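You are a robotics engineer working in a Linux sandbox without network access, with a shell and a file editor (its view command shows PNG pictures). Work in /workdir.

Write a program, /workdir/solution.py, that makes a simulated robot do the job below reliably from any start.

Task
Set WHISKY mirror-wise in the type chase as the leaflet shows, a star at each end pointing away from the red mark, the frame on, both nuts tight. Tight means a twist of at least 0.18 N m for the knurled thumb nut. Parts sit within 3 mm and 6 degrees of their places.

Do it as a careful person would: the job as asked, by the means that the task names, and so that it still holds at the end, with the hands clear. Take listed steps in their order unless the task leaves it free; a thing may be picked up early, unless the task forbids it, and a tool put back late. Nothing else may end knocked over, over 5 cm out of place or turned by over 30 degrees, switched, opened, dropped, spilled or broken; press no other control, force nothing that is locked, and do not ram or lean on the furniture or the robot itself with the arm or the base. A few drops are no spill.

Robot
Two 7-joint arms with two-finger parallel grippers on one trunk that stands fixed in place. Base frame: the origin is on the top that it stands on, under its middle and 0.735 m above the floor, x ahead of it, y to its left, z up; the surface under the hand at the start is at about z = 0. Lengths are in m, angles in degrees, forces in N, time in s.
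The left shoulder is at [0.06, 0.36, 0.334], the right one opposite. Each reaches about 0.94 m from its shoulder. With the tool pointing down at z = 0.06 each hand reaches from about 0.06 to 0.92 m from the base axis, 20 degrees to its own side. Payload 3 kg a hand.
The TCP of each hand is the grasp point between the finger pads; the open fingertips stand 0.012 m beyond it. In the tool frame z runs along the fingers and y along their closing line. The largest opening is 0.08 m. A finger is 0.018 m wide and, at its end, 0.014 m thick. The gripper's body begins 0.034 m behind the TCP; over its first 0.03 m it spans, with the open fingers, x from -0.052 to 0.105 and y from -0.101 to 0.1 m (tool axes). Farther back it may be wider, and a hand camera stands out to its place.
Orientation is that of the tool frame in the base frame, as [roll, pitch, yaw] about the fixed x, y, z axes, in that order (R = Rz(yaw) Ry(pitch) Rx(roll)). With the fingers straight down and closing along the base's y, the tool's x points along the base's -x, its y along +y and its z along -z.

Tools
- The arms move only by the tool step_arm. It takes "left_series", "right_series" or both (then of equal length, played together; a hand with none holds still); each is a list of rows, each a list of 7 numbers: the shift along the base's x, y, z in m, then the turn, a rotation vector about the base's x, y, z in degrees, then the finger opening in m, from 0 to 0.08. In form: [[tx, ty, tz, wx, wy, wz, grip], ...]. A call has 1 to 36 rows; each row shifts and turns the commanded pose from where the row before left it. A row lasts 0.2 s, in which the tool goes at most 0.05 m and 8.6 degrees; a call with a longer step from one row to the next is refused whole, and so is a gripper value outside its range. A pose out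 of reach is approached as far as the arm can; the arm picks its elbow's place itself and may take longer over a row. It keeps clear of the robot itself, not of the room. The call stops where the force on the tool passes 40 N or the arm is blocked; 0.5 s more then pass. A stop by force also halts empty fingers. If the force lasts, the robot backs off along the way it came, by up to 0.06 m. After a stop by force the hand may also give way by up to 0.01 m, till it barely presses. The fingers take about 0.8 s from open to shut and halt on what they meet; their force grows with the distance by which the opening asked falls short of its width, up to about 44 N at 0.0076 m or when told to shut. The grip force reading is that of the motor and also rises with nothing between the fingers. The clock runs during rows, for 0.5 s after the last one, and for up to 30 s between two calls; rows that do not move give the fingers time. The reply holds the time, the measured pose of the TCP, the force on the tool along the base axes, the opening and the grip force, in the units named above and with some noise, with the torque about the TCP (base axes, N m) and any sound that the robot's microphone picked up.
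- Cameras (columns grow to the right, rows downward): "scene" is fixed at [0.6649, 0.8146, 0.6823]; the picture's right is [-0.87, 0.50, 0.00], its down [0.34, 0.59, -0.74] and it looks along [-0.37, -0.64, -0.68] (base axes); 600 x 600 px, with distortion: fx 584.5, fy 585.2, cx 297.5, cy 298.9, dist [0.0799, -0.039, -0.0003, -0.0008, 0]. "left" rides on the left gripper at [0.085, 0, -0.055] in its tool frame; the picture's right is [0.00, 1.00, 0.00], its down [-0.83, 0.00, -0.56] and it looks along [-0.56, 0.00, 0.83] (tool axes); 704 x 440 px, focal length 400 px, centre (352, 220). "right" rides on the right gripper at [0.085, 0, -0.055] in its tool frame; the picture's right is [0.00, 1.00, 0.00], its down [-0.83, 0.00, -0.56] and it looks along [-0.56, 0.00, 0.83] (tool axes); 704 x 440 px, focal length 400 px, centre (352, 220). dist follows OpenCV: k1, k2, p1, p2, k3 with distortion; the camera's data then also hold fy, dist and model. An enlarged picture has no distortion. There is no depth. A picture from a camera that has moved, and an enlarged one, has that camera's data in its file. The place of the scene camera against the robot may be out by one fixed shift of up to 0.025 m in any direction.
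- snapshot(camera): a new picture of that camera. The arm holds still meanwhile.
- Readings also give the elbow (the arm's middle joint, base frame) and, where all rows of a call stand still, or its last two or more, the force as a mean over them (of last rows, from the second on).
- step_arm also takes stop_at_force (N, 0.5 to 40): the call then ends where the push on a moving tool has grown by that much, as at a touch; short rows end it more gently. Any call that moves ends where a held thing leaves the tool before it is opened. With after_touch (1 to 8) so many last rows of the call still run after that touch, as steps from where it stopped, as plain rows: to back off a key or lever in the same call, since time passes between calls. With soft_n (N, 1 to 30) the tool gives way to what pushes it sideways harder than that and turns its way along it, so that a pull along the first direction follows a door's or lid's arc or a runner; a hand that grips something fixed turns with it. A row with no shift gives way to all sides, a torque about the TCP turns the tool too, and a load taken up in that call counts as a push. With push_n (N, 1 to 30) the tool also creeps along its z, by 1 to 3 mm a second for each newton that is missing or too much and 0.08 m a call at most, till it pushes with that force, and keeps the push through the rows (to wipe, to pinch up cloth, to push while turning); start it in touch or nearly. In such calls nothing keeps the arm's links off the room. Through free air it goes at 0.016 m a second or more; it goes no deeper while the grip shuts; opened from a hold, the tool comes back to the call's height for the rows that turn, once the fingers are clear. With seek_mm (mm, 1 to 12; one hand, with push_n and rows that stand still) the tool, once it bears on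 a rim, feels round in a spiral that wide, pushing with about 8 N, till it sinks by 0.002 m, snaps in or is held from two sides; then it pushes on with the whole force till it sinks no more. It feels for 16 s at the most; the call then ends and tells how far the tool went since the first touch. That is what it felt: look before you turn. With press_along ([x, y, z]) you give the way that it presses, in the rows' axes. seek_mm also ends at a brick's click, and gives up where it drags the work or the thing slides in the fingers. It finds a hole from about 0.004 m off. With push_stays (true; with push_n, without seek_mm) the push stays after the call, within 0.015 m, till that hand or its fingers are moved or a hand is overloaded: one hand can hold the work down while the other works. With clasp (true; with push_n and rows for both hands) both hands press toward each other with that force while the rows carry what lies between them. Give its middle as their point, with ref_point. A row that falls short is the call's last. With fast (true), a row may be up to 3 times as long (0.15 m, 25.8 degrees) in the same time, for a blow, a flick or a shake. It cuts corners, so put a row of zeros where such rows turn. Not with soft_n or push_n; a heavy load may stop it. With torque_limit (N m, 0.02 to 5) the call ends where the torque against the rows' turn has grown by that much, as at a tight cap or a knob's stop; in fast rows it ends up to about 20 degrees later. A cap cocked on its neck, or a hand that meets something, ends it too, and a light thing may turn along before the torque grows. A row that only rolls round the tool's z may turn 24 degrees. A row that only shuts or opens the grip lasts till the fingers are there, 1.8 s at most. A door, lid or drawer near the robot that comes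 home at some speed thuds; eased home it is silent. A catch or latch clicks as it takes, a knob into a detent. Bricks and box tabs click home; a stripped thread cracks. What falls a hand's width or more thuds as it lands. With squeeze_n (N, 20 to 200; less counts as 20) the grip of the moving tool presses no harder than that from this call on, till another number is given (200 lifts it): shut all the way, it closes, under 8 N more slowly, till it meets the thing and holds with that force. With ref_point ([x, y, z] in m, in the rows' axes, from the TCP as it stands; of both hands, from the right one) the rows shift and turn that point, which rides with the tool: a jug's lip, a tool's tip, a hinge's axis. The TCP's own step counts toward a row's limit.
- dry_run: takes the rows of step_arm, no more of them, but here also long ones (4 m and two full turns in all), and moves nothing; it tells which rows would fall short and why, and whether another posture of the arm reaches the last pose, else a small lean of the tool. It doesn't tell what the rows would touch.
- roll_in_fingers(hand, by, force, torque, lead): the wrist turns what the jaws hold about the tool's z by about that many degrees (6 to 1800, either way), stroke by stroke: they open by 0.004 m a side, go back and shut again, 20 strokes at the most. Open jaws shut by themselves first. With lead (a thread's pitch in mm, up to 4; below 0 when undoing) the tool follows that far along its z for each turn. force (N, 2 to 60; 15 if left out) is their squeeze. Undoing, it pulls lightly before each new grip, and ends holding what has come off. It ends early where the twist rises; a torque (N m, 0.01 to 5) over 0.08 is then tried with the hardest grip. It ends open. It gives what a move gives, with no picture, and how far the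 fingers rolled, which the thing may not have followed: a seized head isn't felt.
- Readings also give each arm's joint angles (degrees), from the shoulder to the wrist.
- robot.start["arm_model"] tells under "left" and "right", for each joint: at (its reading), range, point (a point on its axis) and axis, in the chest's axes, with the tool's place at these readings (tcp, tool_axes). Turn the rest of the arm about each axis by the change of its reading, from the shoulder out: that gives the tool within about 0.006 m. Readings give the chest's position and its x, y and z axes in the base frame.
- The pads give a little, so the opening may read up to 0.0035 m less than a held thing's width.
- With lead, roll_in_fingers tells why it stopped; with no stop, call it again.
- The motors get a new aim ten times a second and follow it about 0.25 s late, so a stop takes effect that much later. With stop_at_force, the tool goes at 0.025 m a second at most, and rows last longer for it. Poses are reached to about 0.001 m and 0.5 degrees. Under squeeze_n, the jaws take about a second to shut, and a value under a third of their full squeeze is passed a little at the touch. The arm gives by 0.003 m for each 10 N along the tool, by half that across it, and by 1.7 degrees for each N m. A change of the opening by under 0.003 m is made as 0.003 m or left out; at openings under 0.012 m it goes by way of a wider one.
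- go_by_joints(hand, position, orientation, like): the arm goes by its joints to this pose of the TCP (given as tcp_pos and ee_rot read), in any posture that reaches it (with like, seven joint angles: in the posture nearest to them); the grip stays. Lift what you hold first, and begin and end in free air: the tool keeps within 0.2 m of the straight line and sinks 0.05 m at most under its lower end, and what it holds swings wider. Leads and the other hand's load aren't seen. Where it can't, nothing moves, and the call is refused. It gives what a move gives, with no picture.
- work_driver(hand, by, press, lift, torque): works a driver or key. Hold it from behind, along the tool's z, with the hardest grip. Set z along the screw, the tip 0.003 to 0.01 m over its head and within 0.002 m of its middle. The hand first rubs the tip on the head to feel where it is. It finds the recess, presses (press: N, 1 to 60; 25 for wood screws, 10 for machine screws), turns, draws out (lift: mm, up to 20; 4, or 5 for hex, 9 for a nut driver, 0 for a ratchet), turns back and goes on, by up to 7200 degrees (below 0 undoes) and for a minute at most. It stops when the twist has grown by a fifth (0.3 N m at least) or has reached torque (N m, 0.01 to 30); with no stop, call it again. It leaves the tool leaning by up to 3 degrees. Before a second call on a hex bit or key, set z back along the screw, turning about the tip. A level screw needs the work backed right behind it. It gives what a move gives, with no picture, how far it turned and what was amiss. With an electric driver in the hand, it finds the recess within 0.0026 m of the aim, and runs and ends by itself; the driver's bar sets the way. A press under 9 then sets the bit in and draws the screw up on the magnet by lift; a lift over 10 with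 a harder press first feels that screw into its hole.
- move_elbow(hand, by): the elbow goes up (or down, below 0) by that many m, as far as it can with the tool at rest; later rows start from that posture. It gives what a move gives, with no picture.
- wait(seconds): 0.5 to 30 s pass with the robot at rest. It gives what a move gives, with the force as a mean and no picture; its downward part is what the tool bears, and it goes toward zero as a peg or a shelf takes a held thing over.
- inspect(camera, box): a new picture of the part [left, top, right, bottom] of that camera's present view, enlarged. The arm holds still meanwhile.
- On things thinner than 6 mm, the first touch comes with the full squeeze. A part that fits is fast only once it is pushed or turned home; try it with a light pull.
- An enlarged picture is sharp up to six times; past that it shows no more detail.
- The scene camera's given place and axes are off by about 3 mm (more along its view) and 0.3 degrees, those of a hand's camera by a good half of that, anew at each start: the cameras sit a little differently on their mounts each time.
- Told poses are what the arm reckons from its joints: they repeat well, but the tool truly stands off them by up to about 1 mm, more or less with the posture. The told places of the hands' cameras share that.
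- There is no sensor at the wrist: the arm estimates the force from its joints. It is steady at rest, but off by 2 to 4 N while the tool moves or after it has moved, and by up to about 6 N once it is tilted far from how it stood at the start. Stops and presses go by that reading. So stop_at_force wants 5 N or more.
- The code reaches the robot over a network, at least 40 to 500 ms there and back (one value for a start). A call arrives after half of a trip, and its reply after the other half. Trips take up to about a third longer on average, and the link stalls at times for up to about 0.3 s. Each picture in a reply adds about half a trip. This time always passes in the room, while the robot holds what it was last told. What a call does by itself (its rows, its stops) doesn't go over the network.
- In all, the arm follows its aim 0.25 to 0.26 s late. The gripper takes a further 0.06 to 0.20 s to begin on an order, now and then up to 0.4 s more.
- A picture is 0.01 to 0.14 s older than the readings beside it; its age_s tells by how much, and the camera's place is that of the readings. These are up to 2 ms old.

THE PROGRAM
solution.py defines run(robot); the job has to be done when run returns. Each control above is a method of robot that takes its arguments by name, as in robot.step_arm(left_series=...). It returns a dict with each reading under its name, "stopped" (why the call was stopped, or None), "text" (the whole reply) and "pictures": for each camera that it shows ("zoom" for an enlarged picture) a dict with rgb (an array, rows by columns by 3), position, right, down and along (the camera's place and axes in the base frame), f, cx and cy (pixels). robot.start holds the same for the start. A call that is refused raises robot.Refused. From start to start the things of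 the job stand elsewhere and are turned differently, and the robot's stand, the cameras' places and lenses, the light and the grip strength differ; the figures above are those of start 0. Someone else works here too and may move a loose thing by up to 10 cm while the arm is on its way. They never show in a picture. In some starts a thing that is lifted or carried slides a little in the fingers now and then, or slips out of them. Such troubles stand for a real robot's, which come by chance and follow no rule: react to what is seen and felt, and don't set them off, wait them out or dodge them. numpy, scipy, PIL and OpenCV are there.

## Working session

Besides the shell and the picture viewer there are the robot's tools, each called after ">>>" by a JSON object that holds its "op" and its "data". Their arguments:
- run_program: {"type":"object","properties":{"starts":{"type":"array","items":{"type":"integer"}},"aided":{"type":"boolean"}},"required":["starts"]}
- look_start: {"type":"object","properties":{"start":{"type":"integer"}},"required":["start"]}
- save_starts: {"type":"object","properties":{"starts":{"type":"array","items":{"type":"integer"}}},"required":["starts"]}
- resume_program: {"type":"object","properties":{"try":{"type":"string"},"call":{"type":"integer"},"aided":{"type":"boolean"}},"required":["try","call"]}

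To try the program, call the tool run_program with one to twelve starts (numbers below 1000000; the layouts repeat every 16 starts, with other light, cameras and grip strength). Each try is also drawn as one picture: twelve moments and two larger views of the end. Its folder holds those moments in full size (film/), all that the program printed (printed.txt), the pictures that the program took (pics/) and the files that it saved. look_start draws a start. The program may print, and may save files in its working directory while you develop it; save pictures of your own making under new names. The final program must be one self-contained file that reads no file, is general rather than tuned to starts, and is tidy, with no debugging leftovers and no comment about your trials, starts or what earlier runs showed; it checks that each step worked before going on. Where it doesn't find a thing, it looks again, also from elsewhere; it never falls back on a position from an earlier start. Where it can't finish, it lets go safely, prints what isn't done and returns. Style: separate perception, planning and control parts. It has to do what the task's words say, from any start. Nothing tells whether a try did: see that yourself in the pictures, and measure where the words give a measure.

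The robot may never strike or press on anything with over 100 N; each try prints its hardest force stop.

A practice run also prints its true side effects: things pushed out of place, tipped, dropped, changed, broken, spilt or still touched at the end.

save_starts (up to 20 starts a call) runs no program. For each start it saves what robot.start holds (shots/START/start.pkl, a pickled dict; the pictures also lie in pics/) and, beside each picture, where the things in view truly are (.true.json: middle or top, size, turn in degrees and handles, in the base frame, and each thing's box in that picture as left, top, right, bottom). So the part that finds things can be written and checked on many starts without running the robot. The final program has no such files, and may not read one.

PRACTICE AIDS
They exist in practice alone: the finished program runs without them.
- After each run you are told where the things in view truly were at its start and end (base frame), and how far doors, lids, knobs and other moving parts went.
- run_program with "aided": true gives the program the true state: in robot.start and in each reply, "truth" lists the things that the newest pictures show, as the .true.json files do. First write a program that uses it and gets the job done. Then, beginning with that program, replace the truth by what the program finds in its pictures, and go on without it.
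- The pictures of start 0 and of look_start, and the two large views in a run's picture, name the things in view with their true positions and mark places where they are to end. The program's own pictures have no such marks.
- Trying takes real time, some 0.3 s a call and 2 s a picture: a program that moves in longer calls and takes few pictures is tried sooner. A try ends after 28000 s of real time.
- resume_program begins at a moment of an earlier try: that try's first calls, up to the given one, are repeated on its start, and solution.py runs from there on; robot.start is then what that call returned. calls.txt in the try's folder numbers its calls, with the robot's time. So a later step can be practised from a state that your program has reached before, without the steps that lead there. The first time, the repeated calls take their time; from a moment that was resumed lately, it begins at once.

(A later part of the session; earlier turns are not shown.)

```bash
cd /workdir; ls; wc -l src/*.py; cp -r src src_v10 2>/dev/null; grep -n "check_work" runs/049_start82/log.txt | head -30
```

```text
build.py
pics
runs
shots
solution.py
src
src_v1
src_v2
src_v3
src_v4
src_v5
src_v6
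src_v7
src_v8
src_v9
start0
tmp
   215 src/a_head.py
   818 src/b_perception.py
   513 src/c_planning.py
   210 src/d_control.py
   124 src/dev.py
   486 src/e_job.py
    23 src/x1.py
     8 src/x2.py
    23 src/x_drop.py
  2420 total
660:#434 view 58 look<look_at_line<check_work f400
661:   fit302 chase measure_chase<measure_chase<check_work move [ 0.74  0.49 -0.16 -0.    0.    0.11] support [0.29 0.62 0.32 0.59 0.33 0.59] truth 0.3 0.5 -0.2 yaw 0.2 tilt 0
662:   fit303 star measure_member<check_work<attempt move [-0.46  0.24  0.   -0.    0.    0.88] support [0.3  0.63 0.33 0.59 0.21 0.2 ] truth 0.7 1.1 0.8 yaw 0.4 tilt 0
663:   fit304 W measure_member<check_work<attempt move [-0.04  0.3   0.   -0.   -0.   -0.45] support [0.36 0.53 0.37 0.49 0.39 0.3 ] truth 0.4 0.6 0.8 yaw -0.2 tilt 0
664:   fit305 H measure_member<check_work<attempt move [ 1.35  0.11  0.   -0.   -0.    0.06] support [0.28 0.66 0.27 0.63 0.28 0.25] truth 1.7 0.3 0.8 yaw 0.3 tilt 0
665:   fit306 I measure_member<check_work<attempt move [ 0.04 -0.15  0.   -0.   -0.    0.18] support [0.21 0.63 0.22 0.57 0.19 0.08] truth 0.1 0.7 0.8 yaw 0.4 tilt 0
666:   fit307 S measure_member<check_work<attempt move [-0.76  0.24  0.   -0.    0.    1.17] support [0.36 0.77 0.37 0.75 0.32 0.13] truth 0.2 -0.2 0.8 yaw -0.4 tilt 0
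667:   fit308 K measure_member<check_work<attempt move [ 0.4   0.07  0.   -0.   -0.   -0.09] support [0.46 0.75 0.47 0.71 0.44 0.32] truth 0.1 0.1 0.8 yaw 0.1 tilt 0
668:   fit309 Y measure_member<check_work<attempt move [ 0.26 -0.02  0.   -0.   -0.    0.22] support [0.38 0.74 0.37 0.71 0.36 0.25] truth -0.4 0.6 0.8 yaw 0.4 tilt 0
669:   fit310 star measure_member<check_work<attempt move [-1.27 -0.3   0.   -0.   -0.    0.45] support [0.58 0.67 0.37 0.68 0.62 0.31] truth -0.9 0.2 0.8 yaw 0.7 tilt 0
670:   fit311 frame measure_member<check_work<attempt move [-0.88  0.14  0.    0.   -0.   -0.2 ] support [0.63 0.75 0.67 0.5  0.71 0.74] truth -1.0 0.2 0.3 yaw 0.0 tilt 0
```

```bash
cd /workdir; cat src/a_head.py; sed -n 1,330p src/b_perception.py
```

```text
"""Set WHISKY mirror-wise in the type chase, put the frame on and tighten both nuts.

The file has five parts: geometry, perception, planning, control and the job itself.
Lengths are in mm and angles in degrees, except where the robot is spoken to. A pose is a
4 x 4 matrix. A part's origin is the middle of its underside. The chase's y axis points away
from the red mark, and a type's y axis points to the top of its glyph.
"""
from collections import Counter, namedtuple
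from contextlib import suppress
from dataclasses import dataclass, replace
from functools import lru_cache
from itertools import chain, islice, product

import cv2
import numpy as np
from numpy.lib.stride_tricks import sliding_window_view
from scipy.spatial.transform import Rotation

# ======================================================================================
# Geometry
# ======================================================================================

CHASE = (269.8, 59.8, 22.0)
POCKET = (174.4, 27.7)
POCKET_FLOOR = 11.0
TAB = (79.5, 22.0, 9.3)
MARK = (7.35, -27.35, -16.8)    # the red triangle: half its width, y of its base and of its tip
STUD_X, STUD_TOP = 113.0, 43.0
FRAME = (264.0, 44.0, 8.0)
WINDOW = (176.0, 22.0)
FRAME_HOLE = 3.85
FRAME_SEAT, NUT_SEAT = 22.5, 30.5
REST = (190.0, 60.0, 14.0)
NUT_RADIUS, NUT_HEIGHT, NUT_PITCH = 13.5, 13.0, 1.0
NUT_FACE, NUT_BORE = 12.8, 3.92      # radii on its top
NUT_COLLAR = (7.2, 4.3)              # radius and height of what is under its knurl
TYPE_WIDTH = {"star": 23.1, "W": 29.3, "H": 24.7, "I": 14.1, "S": 17.1, "K": 21.6, "Y": 20.1}
BODY_DEPTH, BODY_TOP, GLYPH_TOP = 20.0, 36.0, 38.0
FOOT_DEPTH, FOOT_TOP = 25.8, 12.0
LEAFLET_WIDTH, LEAFLET_LENGTH, LEAFLET_LEAN = 420.0, 320.0, 35.0

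# The leaflet's order of setting: from right to left as seen from the red mark.
LINE = ("star", "W", "H", "I", "S", "K", "Y", "star")

# The turn after which a part looks and fits the same again, where that is less than a full one.
PERIOD = {"H": 180, "I": 180, "S": 180, "frame": 180, "nut": 15}


def mirrored(half):
    return half + [(-x, y) for x, y in reversed(half) if x != 0]


def half_turned(half):
    return half + [(-x, -y) for x, y in half]


# Outlines of the glyphs as they look on the types from above, counter-clockwise.
GLYPHS = {
    "star": mirrored([(0, -4.1), (5, -7.4), (3.3, -1.6), (8.1, 2.1), (2.1, 2.2), (0, 7.9)]),
    "W": mirrored([(0, 1.4), (4.1, -7.7), (5.1, -8.5), (6.3, -8.2), (6.8, -7.5), (12, 6.2),
                   (13.5, 6.2), (13.5, 8), (8, 8), (8, 6.2), (8.8, 6.2), (5.3, -3.2),
                   (1.3, 5.5), (0.5, 6.3)]),
    "H": mirrored([(6.1, -1.5), (6.1, -6.2), (4.85, -6.2), (4.85, -8), (10.3, -8), (10.3, -6.2),
                   (9, -6.2), (9, 6.2), (10.3, 6.2), (10.3, 8), (4.85, 8), (4.85, 6.2),
                   (6.1, 6.2), (6.1, 1.5)]),
    "I": mirrored([(2.75, -8), (2.75, -6.2), (1.45, -6.2), (1.45, 6.2), (2.75, 6.2), (2.75, 8)]),
    "S": half_turned([(-0.3, 8.2), (-2, 8), (-3.6, 7.4), (-5.2, 6.1), (-5.7, 5.2), (-3.4, 3.6),
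                      (-2.1, 4.9), (-0.2, 5.4), (1.1, 5.2), (2.9, 4.3), (3.2, 3.7), (3.2, 3),
                      (2, 1.8), (-2.1, 1.2), (-4.7, -0.2), (-5.9, -1.7), (-6.2, -3.7),
                      (-5.7, -5.4), (-3.8, -7.2), (-1.6, -8.1)]),
    "K": [(-9.8, 8), (-9.8, 6.2), (-7.9, 6.2), (-1, 1.1), (-8.2, -6.2), (-9.8, -6.2), (-9.8, -8),
          (-4.4, -8), (-4.3, -6.4), (1.5, -0.6), (4.6, -2.8), (4.6, -6.2), (3.3, -6.2), (3.3, -8),
          (8.8, -8), (8.8, -6.2), (7.5, -6.2), (7.5, 6.2), (8.8, 6.2), (8.8, 8), (3.3, 8),
          (3.3, 6.2), (4.6, 6.2), (4.6, 0.8), (-4.1, 6.8), (-4.4, 8)],
    "Y": mirrored([(2.75, -8), (2.75, -6.2), (1.5, -6.2), (1.5, -0.6), (7.4, 6.2), (9, 6.2),
                   (9, 8), (3.6, 8), (3.6, 6.2), (0, 2.2)]),
}

# A box, given by its pose and by its lowest and highest corner in that pose's axes.
Box = namedtuple("Box", "pose low high")


@dataclass(eq=False)
class Part:
    """A thing of the job: a glyph's name, "nut", "frame", "chase", "rest" or "leaflet".
    Something that was felt but not seen is an "obstacle".

    Members are parts that go with it; their poses are in its axes. A fallen part may lie in
    any way and on anything.
    """
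    kind: str
    pose: np.ndarray
    score: float = 1.0
    members: tuple = ()
    fallen: bool = False


def pose_of(x=0.0, y=0.0, z=0.0, roll=0.0, pitch=0.0, yaw=0.0):
    pose = np.eye(4)
    pose[:3, :3] = Rotation.from_euler("xyz", [roll, pitch, yaw], degrees=True).as_matrix()
    pose[:3, 3] = x, y, z
    return pose


def inverse(pose):
    return np.linalg.inv(pose)


def transform(pose, points):
    return np.asarray(points, float) @ pose[:3, :3].T + pose[:3, 3]


def raised(pose, height):
    return pose_of(z=height) @ pose


def at_height(pose, z):
    return raised(pose, z - pose[2, 3])


def yaw_of(pose):
    return np.degrees(np.arctan2(pose[1, 0], pose[0, 0]))


def tilt_of(pose):
    return np.degrees(np.arccos(np.clip(pose[2, 2], -1, 1)))


def wrap(angle):
    return (angle + 180.0) % 360.0 - 180.0


def apart(a, b):
    """Level distance between two poses."""
    return np.linalg.norm(a[:2, 3] - b[:2, 3])


def turn_between(a, b):
    return abs(wrap(yaw_of(a) - yaw_of(b)))


def difference(start, end):
    """Shift and rotation vector, in the base's axes, that lead from one pose to another."""
    turn = Rotation.from_matrix(end[:3, :3] @ start[:3, :3].T).as_rotvec(degrees=True)
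    return np.r_[end[:3, 3] - start[:3, 3], turn]


def stepped(pose, step):
    """The pose after a shift and a rotation vector in the base's axes."""
    result = pose.copy()
    result[:3, :3] = Rotation.from_rotvec(step[3:], degrees=True).as_matrix() @ pose[:3, :3]
    result[:3, 3] += step[:3]
    return result


def block(pose, length, width, top, bottom=0.0, x=0.0, y=0.0):
    return Box(pose, np.array([x - length / 2, y - width / 2, bottom]),
               np.array([x + length / 2, y + width / 2, top]))


def walls(pose, size, hole):
    """The four blocks round an oblong hole."""
    (length, width, height), (end, rail) = size, (np.array(size[:2]) - hole) / 2
    return [box for side in (-1, 1) for box in (
        block(pose, length, rail, height, y=side * (width - rail) / 2),
        block(pose, end, width, height, x=side * (length - end) / 2))]


def corners_of(box, margin=0.0):
    return transform(box.pose, list(product(*zip(box.low - margin, box.high + margin))))


def members_of(part):
    """A part's members in the base frame."""
    return [Part(member.kind, part.pose @ member.pose) for member in part.members]


def twins_of(part):
    """All the poses that describe a part equally well."""
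    return [part.pose @ pose_of(yaw=yaw) for yaw in range(0, 360, PERIOD.get(part.kind, 360))]


def boxes_of(part):
    """The room that a part takes up."""
    pose = part.pose
    if part.kind == "chase":
        return [*walls(pose, CHASE, POCKET), block(pose, *CHASE[:2], POCKET_FLOOR),
                block(pose, *TAB, y=(CHASE[1] + TAB[1]) / 2),
                block(pose, 6, 6, STUD_TOP, x=STUD_X), block(pose, 6, 6, STUD_TOP, x=-STUD_X)]
    if part.kind == "frame":
        return walls(pose, FRAME, WINDOW)
    if part.kind == "rest":
        return [block(pose, REST[0], 20, REST[2])] + [
            block(pose, 12, REST[1], REST[2], x=side * (REST[0] / 2 - 6)) for side in (-1, 1)]
    if part.kind == "nut":
        return [block(pose, 2 * NUT_RADIUS, 2 * NUT_RADIUS, NUT_HEIGHT)]
    if part.kind == "obstacle":
        return [block(pose, 60, 60, GLYPH_TOP)]
    if part.kind == "leaflet":
        sheet = pose @ pose_of(roll=-LEAFLET_LEAN) @ pose_of(y=-3)    # it is only seen from afar
        return [block(sheet, LEAFLET_WIDTH + 20, 150, LEAFLET_LENGTH, y=75)]
    width = TYPE_WIDTH[part.kind]
    return [block(pose, width, BODY_DEPTH, BODY_TOP), block(pose, width, FOOT_DEPTH, FOOT_TOP)]


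def all_boxes(parts):
    return [box for part in parts for box in boxes_of(part)]


def finger_boxes(tool, opening):
    """The room that the two fingers take up."""
    return [box for side in (-1, 1) for box in (
        block(tool, 18, 14, 12, -7, y=side * (opening / 2 + 7)),
        block(tool, 20, 20, -7, -20, y=side * (opening / 2 + 10)),
        block(tool, 21, 26, -20, -36, y=side * (opening / 2 + 13)))]
# ======================================================================================
# Perception
# ======================================================================================

UP = (0.0, 0.0, 1.0)
BRIGHT, DARK, EITHER = 1, -1, 0

# The outcome of an edge fit. For each of the six freedoms, support is the share of the
# telling edges that was found in the pictures.
Fit = namedtuple("Fit", "pose support matches")


class View:
    """A picture with its camera. The mount corrects the camera's told pose."""

    def __init__(self, picture, mount, hidden_by=(), calibrated=False):
        axes = np.column_stack([picture["right"], picture["down"], picture["along"]])
        self.told = np.eye(4)
        self.told[:3, :3] = Rotation.from_matrix(axes).as_matrix()
        self.told[:3, 3] = 1000 * np.asarray(picture["position"])
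        self.mount, self.calibrated = mount, calibrated
        self.focal = picture["f"]
        self.centre = np.array([picture["cx"], picture["cy"]]) - 0.5
        self.image = cv2.GaussianBlur(np.asarray(picture["rgb"], np.float32), (0, 0), 0.7)
        self.hidden_by = list(hidden_by)

    @property
    def pose(self):
        return self.told @ self.mount

    def project(self, points):
        """Pixels and depths of points in the base frame."""
        local = transform(inverse(self.pose), points)
        depth = np.maximum(local[..., 2], 1e-3)
        return local[..., :2] / depth[..., None] * self.focal + self.centre, depth

    def shows(self, points, boxes=(), border=2):
        """Which points lie in the picture with no box before them."""
        pixels, _ = self.project(points)
        size = np.array(self.image.shape[1::-1])
        free = np.all((pixels >= border) & (pixels <= size - 1 - border), axis=-1)
        for box in [*self.hidden_by, *boxes]:
            to_box = inverse(box.pose)
            eye = transform(to_box, self.pose[:3, 3])
            ray = transform(to_box, points) - eye
            ray[np.abs(ray) < 1e-9] = 1e-9
            a, b = (box.low + 0.3 - eye) / ray, (box.high - 0.3 - eye) / ray
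            enter, leave = np.minimum(a, b).max(axis=-1), np.maximum(a, b).min(axis=-1)
            free &= ~((enter < leave) & (enter < 1) & (leave > 0))
        return free

    def sample(self, pixels):
        return cv2.remap(self.image, pixels.astype(np.float32), None, cv2.INTER_LINEAR,
                         borderMode=cv2.BORDER_REPLICATE)

    def rectify(self, grid, boxes=()):
        """The colours at a grid of points, and where they are valid."""
        pixels, depth = self.project(grid)
        cell = np.linalg.norm(grid[0, 1] - grid[0, 0]) * self.focal / np.median(depth)
        image = cv2.GaussianBlur(self.image, (0, 0), cell / 3) if 2 < cell < 60 else self.image
        colours = cv2.remap(image, pixels.astype(np.float32), None, cv2.INTER_LINEAR,
                            borderMode=cv2.BORDER_REPLICATE)
        return colours, self.shows(grid, boxes)


def grid_on(plane, half_x, half_y, step):
    """Points on a pose's x-y plane; x grows with the column and y with the row."""
    nx, ny = int(half_x / step), int(half_y / step)
    x, y = np.meshgrid(np.arange(-nx, nx + 1) * step, np.arange(-ny, ny + 1) * step)
    return transform(plane, np.stack([x, y, np.zeros_like(x)], axis=-1))


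# ---- Wire models. A row holds a point, its edge's direction, the side from which the edge
# ---- can be seen, and whether the face to its left is the brighter or the darker one.

def edge(start, end, facing=UP, shade=EITHER, spacing=3.0, trim=0.5):
    start, end = np.array(start, float), np.array(end, float)
    length = np.linalg.norm(end - start)
    count = max(1, round(length / spacing))
    along = trim + (np.arange(count) + 0.5) / count * (length - 2 * trim)
    way = (end - start) / length
    return np.array([[*(start + s * way), *way, *facing, shade] for s in along])


def rectangle(length, width, z, shade=EITHER, spacing=4.0):
    corners = [(sx * length / 2, sy * width / 2, z)
               for sx, sy in ((-1, -1), (1, -1), (1, 1), (-1, 1))]
    return np.vstack([edge(corners[i - 1], corners[i], UP, shade, spacing / (2 - i % 2))
                      for i in range(4)])


def circle(x, radius, z, shade=EITHER, count=16):
    turn = np.arange(count) * 2 * np.pi / count
    return np.array([[x + radius * c, radius * s, z, -s, c, 0, *UP, shade]
                     for c, s in zip(np.cos(turn), np.sin(turn))])


def glyph_edges(kind):
    """The bright relief against the black top: its base on the near side, its top beyond."""
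    outline, rows = GLYPHS[kind], []
    for a, b in zip(outline, outline[1:] + outline[:1]):
        if np.hypot(b[0] - a[0], b[1] - a[1]) > 1.5:
            out = np.array([b[1] - a[1], a[0] - b[0], 0.0])
            rows += [edge((*a, BODY_TOP), (*b, BODY_TOP), out, BRIGHT, 1.5, 0.3),
                     edge((*a, GLYPH_TOP), (*b, GLYPH_TOP), -out, BRIGHT, 1.5, 0.3)]
    return np.vstack(rows)


def type_edges(kind):
    half, rows = TYPE_WIDTH[kind] / 2, []
    for side, end in product((-1, 1), (-1, 1)):
        x, facing = side * half, (side, 0, 0)
        body, foot = end * BODY_DEPTH / 2, end * FOOT_DEPTH / 2
        rows += [edge((x, body, FOOT_TOP + 2), (x, body, BODY_TOP - 1), facing),
                 edge((x, foot, 1), (x, foot, FOOT_TOP - 1), facing),
                 edge((x, 0, 0.2), (x, foot - end, 0.2), facing, spacing=1.5)]
    top = rectangle(2 * half, BODY_DEPTH, BODY_TOP, DARK, 2.5)
    return np.vstack([glyph_edges(kind), top, *rows])


def chase_edges():
    end, near, far, top = CHASE[0] / 2, CHASE[1] / 2, CHASE[1] / 2 + TAB[1], CHASE[2]
    mark = [(-MARK[0], MARK[1], top), (MARK[0], MARK[1], top), (0, MARK[2], top)]
    tab = [(side * TAB[0] / 2, y, TAB[2])
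           for side, y in ((1, near), (1, far), (-1, far), (-1, near))]
    rows = [rectangle(*CHASE[:2], top), rectangle(*POCKET, top)]
    rows += [edge(a, b, trim=1.5) for a, b in zip(tab, tab[1:])]
    rows += [edge(mark[i - 1], mark[i], spacing=1.5, trim=1) for i in range(3)]
    for side in (-1, 1):
        face = [(side * end, y, z) for y, z in ((-near, top), (-near, 0), (near, 0), (near, top))]
        rows += [edge(a, b, (side, 0, 0), trim=1.5) for a, b in zip(face, face[1:])]
        rows += [circle(side * STUD_X, 2, STUD_TOP, count=8)]
    return np.vstack(rows)


def frame_edges():
    top = FRAME[2]
    return np.vstack([rectangle(*FRAME[:2], top), rectangle(*WINDOW, top),
                      circle(STUD_X, FRAME_HOLE, top), circle(-STUD_X, FRAME_HOLE, top)])


def nut_edges():
    knurl = circle(0, NUT_RADIUS, NUT_COLLAR[1], count=32)
    knurl[:, 6:9] = knurl[:, :3] * (1, 1, 0)
    return np.vstack([circle(0, NUT_FACE, NUT_HEIGHT, count=48),
                      circle(0, NUT_BORE, NUT_HEIGHT, count=24), knurl])


def collar_edges():
    """The ring that a nut shows when it lies upside down."""
    return circle(0, NUT_COLLAR[0], NUT_HEIGHT, count=32)


def leaflet_edges():
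    half, lean = LEAFLET_WIDTH / 2, pose_of(roll=-LEAFLET_LEAN)
    corners = transform(lean, [(-half, 0, 200), (-half, 0, 3), (half, 0, 3), (half, 0, 200)])
    return np.vstack([edge(a, b, spacing=8) for a, b in zip(corners, corners[1:])])


def face_edges(box):
    """The outlines of a box's six faces."""
    rows = []
    for axis, side in product(range(3), (0, 1)):
        ends = np.array([box.low, box.high])
        corners = [ends[np.roll((side, a, b), axis), range(3)]
                   for a, b in ((0, 0), (1, 0), (1, 1), (0, 1))]
        facing = np.eye(3)[axis] * (2 * side - 1)
        rows += [edge(corners[i - 1], corners[i], facing, spacing=5) for i in range(4)]
    return np.vstack(rows)


@lru_cache(maxsize=None)
def edges_all_round(kind):
    """The wire model of a part that may lie in any way."""
    if kind == "frame":
        return frame_edges()[::2]
    if kind == "nut":
        under = np.vstack([circle(0, NUT_BORE, 0, count=10), circle(0, NUT_COLLAR[0], 0),
                           circle(0, NUT_RADIUS, NUT_COLLAR[1], count=24)])
        under[:, 8] = -1
        rims = np.vstack([circle(0, NUT_RADIUS, z, count=24) for z in (NUT_COLLAR[1], NUT_HEIGHT)]
                         + [circle(0, NUT_COLLAR[0], 0)])
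        rims[:, 6:9] = rims[:, :3] * (1, 1, 0) / np.linalg.norm(rims[:, :2], axis=1, keepdims=True)
        return np.vstack([circle(0, NUT_FACE, NUT_HEIGHT, count=24),
                          circle(0, NUT_BORE, NUT_HEIGHT, count=10), under, rims])
    origin, width = np.eye(4), TYPE_WIDTH[kind]
    body = face_edges(block(origin, width, BODY_DEPTH, BODY_TOP, FOOT_TOP))
    foot = face_edges(block(origin, width, FOOT_DEPTH, FOOT_TOP))
    outline = [(*corner, GLYPH_TOP) for corner in GLYPHS[kind]]
    glyph = [edge(a, b, spacing=5) for a, b in zip(outline, outline[1:] + outline[:1])
             if np.linalg.norm(np.subtract(a, b)) > 4]
    return np.vstack([body[body[:, 8] >= 0], foot[foot[:, 8] <= 0], *glyph])


@lru_cache(maxsize=None)
def edges_of(kind):
    makers = {"chase": chase_edges, "frame": frame_edges, "nut": nut_edges,
              "collar": collar_edges, "leaflet": leaflet_edges}
    return makers[kind]() if kind in makers else type_edges(kind)


def model_of(part):
    """The wire model of a part with its members."""
    rows = [edges_all_round(part.kind) if tilt_of(part.pose) > 45 else edges_of(part.kind)]
    for member in part.members:
        own, turn = edges_of(member.kind), member.pose[:3, :3].T
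        rows.append(np.hstack([transform(member.pose, own[:, :3]), own[:, 3:6] @ turn,
                               own[:, 6:9] @ turn, own[:, 9:]]))
    return np.vstack(rows)


# ---- Fitting a wire model to the edges in pictures

def edge_profiles(view, part, spread, boxes, steps):
    """Edge strength across each visible point of the model, and how the pose moves it."""
    rows = model_of(part)
    turn = part.pose[:3, :3]
    points, way = transform(part.pose, rows[:, :3]), rows[:, 3:6] @ turn.T
    faces_eye = np.sum((rows[:, 6:9] @ turn.T) * (view.pose[:3, 3] - points), axis=1) > 0
    own = [] if part.kind in ("nut", "collar", "leaflet") else boxes_of(part)
    own += [box for member in members_of(part) for box in boxes_of(member)]
    seen = faces_eye & view.shows(points, [*own, *boxes], border=4)
    if not seen.any():
        return None
    rows, points, way = rows[seen], points[seen], way[seen]
    pixels, depth = view.project(points)
    tangent = view.project(points + 0.1 * way)[0] - pixels
    tangent /= np.linalg.norm(tangent, axis=1, keepdims=True) + 1e-9
    normal = np.column_stack([tangent[:, 1], -tangent[:, 0]])
    per_mm = view.focal / depth
    slopes = np.column_stack([
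        np.sum((view.project(transform(part.pose @ pose_of(*nudge), rows[:, :3]))[0] - pixels)
               * normal, axis=1) / per_mm / 0.01 for nudge in 0.01 * np.eye(6)])
    reach = np.max(np.linalg.norm(slopes * spread, axis=1)) + 1.0
    offsets = np.linspace(-reach, reach, steps)
    across = pixels[:, None] + (offsets * per_mm[:, None])[..., None] * normal[:, None]
    change = sum(view.sample(across + k * tangent[:, None] + 0.7 * normal[:, None])
                 - view.sample(across + k * tangent[:, None] - 0.7 * normal[:, None])
                 for k in (-2, -1, 0, 1, 2)) / 7
    strength = np.linalg.norm(change, axis=2) / np.sqrt(3)
    strength[change.sum(axis=2) * rows[:, 9:] < 0] = 0
    left, mid, right = strength[:, :-2], strength[:, 1:-1], strength[:, 2:]
    weight = np.where((mid > left) & (mid >= right), mid ** 2 / (mid ** 2 + 3.0 ** 2), 0)
    bend = np.minimum(left - 2 * mid + right, -1e-6)
    place = offsets[1:-1] + np.clip((left - right) / (2 * bend), -1, 1) * (offsets[1] - offsets[0])
    best = np.argsort(-weight, axis=1)[:, :12]
    return dict(local=rows[:, :3], pixels=pixels, normal=normal, per_mm=per_mm, slopes=slopes,
                place=np.take_along_axis(place, best, 1),
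                weight=np.take_along_axis(weight, best, 1))


def agreement(found, moves, blur):
    """For each move of the pose and each point: how well an edge lies at the moved point."""
    miss = (moves @ found["slopes"].T)[..., None] - found["place"]
    return found["weight"] * np.exp(-0.5 * (miss / blur) ** 2)


def best_move(found, spread, blur):
    """Search the whole spread for the move that lays most points on edges."""
    random = np.random.default_rng(0)
    reach = np.abs(found["place"]).max()
    offsets = np.linspace(-reach, reach, 161)
    width = max(blur, reach / 5)
    moves = np.vstack([np.zeros(6), random.uniform(-1, 1, (1500, 6)) * spread])
    scale = np.sqrt(np.mean(found["slopes"] ** 2, axis=0)) + 1e-9
    rows = np.arange(len(found["slopes"]))
    for _ in range(5):
        miss = offsets[:, None, None] - found["place"]
        table = (found["weight"] * np.exp(-0.5 * (miss / width) ** 2)).max(axis=2)
        index = np.rint((moves @ found["slopes"].T + reach) / (offsets[1] - offsets[0]))
        score = table[np.clip(index, 0, 160).astype(int), rows].sum(axis=1)
        leaders = moves[np.argsort(-score)[:40]]
        scatter = random.normal(size=(1000, 6)) * np.minimum(width / scale, spread)
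        scatter *= random.random((1000, 6)) < 0.5
        moves = np.vstack([leaders, np.clip(np.repeat(leaders, 25, 0) + scatter, -spread, spread)])
        width = max(blur, width * 0.6)
    return moves[0]


def fit_edges(views, part, spread, boxes=(), blur=0.25):
    """Move a part, by up to spread along and about its own axes, onto its edges in the views."""
    spread = np.asarray(spread, float)
    pose, support, matches = part.pose, np.zeros(6), []
    for coarse in (True, False):
        each = [(view, edge_profiles(view, replace(part, pose=pose), spread * coarse, boxes,
                                     160 if coarse else 40)) for view in views]
        each = [(view, one) for view, one in each if one]
        if not each:
            return Fit(pose, np.zeros(6), [])
        found = {key: np.concatenate([one[key] for _, one in each]) for key in each[0][1]}
        slopes, rows = found["slopes"], np.arange(len(found["slopes"]))
        move = best_move(found, spread, blur) if coarse else np.zeros(6)
        stiffness = np.diag((blur / np.maximum(spread, 1e-6)) ** 2)
        for width in blur * np.array([2, 1.5, 1, 1, 1]):
            fits = agreement(found, move, width)
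            weight, place = fits.max(axis=1), found["place"][rows, fits.argmax(axis=1)]
            weighted = slopes.T * weight
            move = np.linalg.solve(weighted @ slopes + stiffness, weighted @ place)
        pose = pose @ pose_of(*move)
        support = weight @ slopes ** 2 / (np.sum(slopes ** 2, axis=0) + 1.0)
        targets = found["pixels"] + (place * found["per_mm"])[:, None] * found["normal"]
        ends = np.cumsum([len(one["local"]) for _, one in each])[:-1]
        pieces = [np.split(column, ends) for column in (
            found["local"], targets, found["normal"] / found["per_mm"][:, None], weight)]
        matches = list(zip([view for view, _ in each], *pieces))
    return Fit(pose, support, matches)


def adjust_mount(fits, pose, mount):
    """The camera's mount and the part's pose that explain fits made from several sides."""
    values = np.zeros(9)

    def misses(values):
        rows = [values[3:] * (0.3, 0.3, 0.3, 2.5, 2.5, 2.5)]
        for view, local, targets, normal, weight in (m for fit in fits for m in fit.matches):
            view.mount = mount @ pose_of(*values[3:])
            placed = transform(pose @ pose_of(*values[:2], yaw=values[2]), local)
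            rows.append(np.sqrt(weight) * np.sum((view.project(placed)[0] - targets) * normal, 1))
        return np.concatenate(rows)

    for _ in range(3):
        now = misses(values)
        slopes = np.column_stack([(misses(values + 0.01 * e) - now) / 0.01 for e in np.eye(9)])
        values -= np.linalg.lstsq(slopes, now, rcond=None)[0]
    return mount @ pose_of(*values[3:]), pose @ pose_of(*values[:2], yaw=values[2])


def calibrate(views, chase):
    """The camera's mount and the chase's pose from looks at it, or None if it is not there."""
    mount, pose, hidden = views[0].mount, chase.pose, all_boxes(members_of(chase))
```

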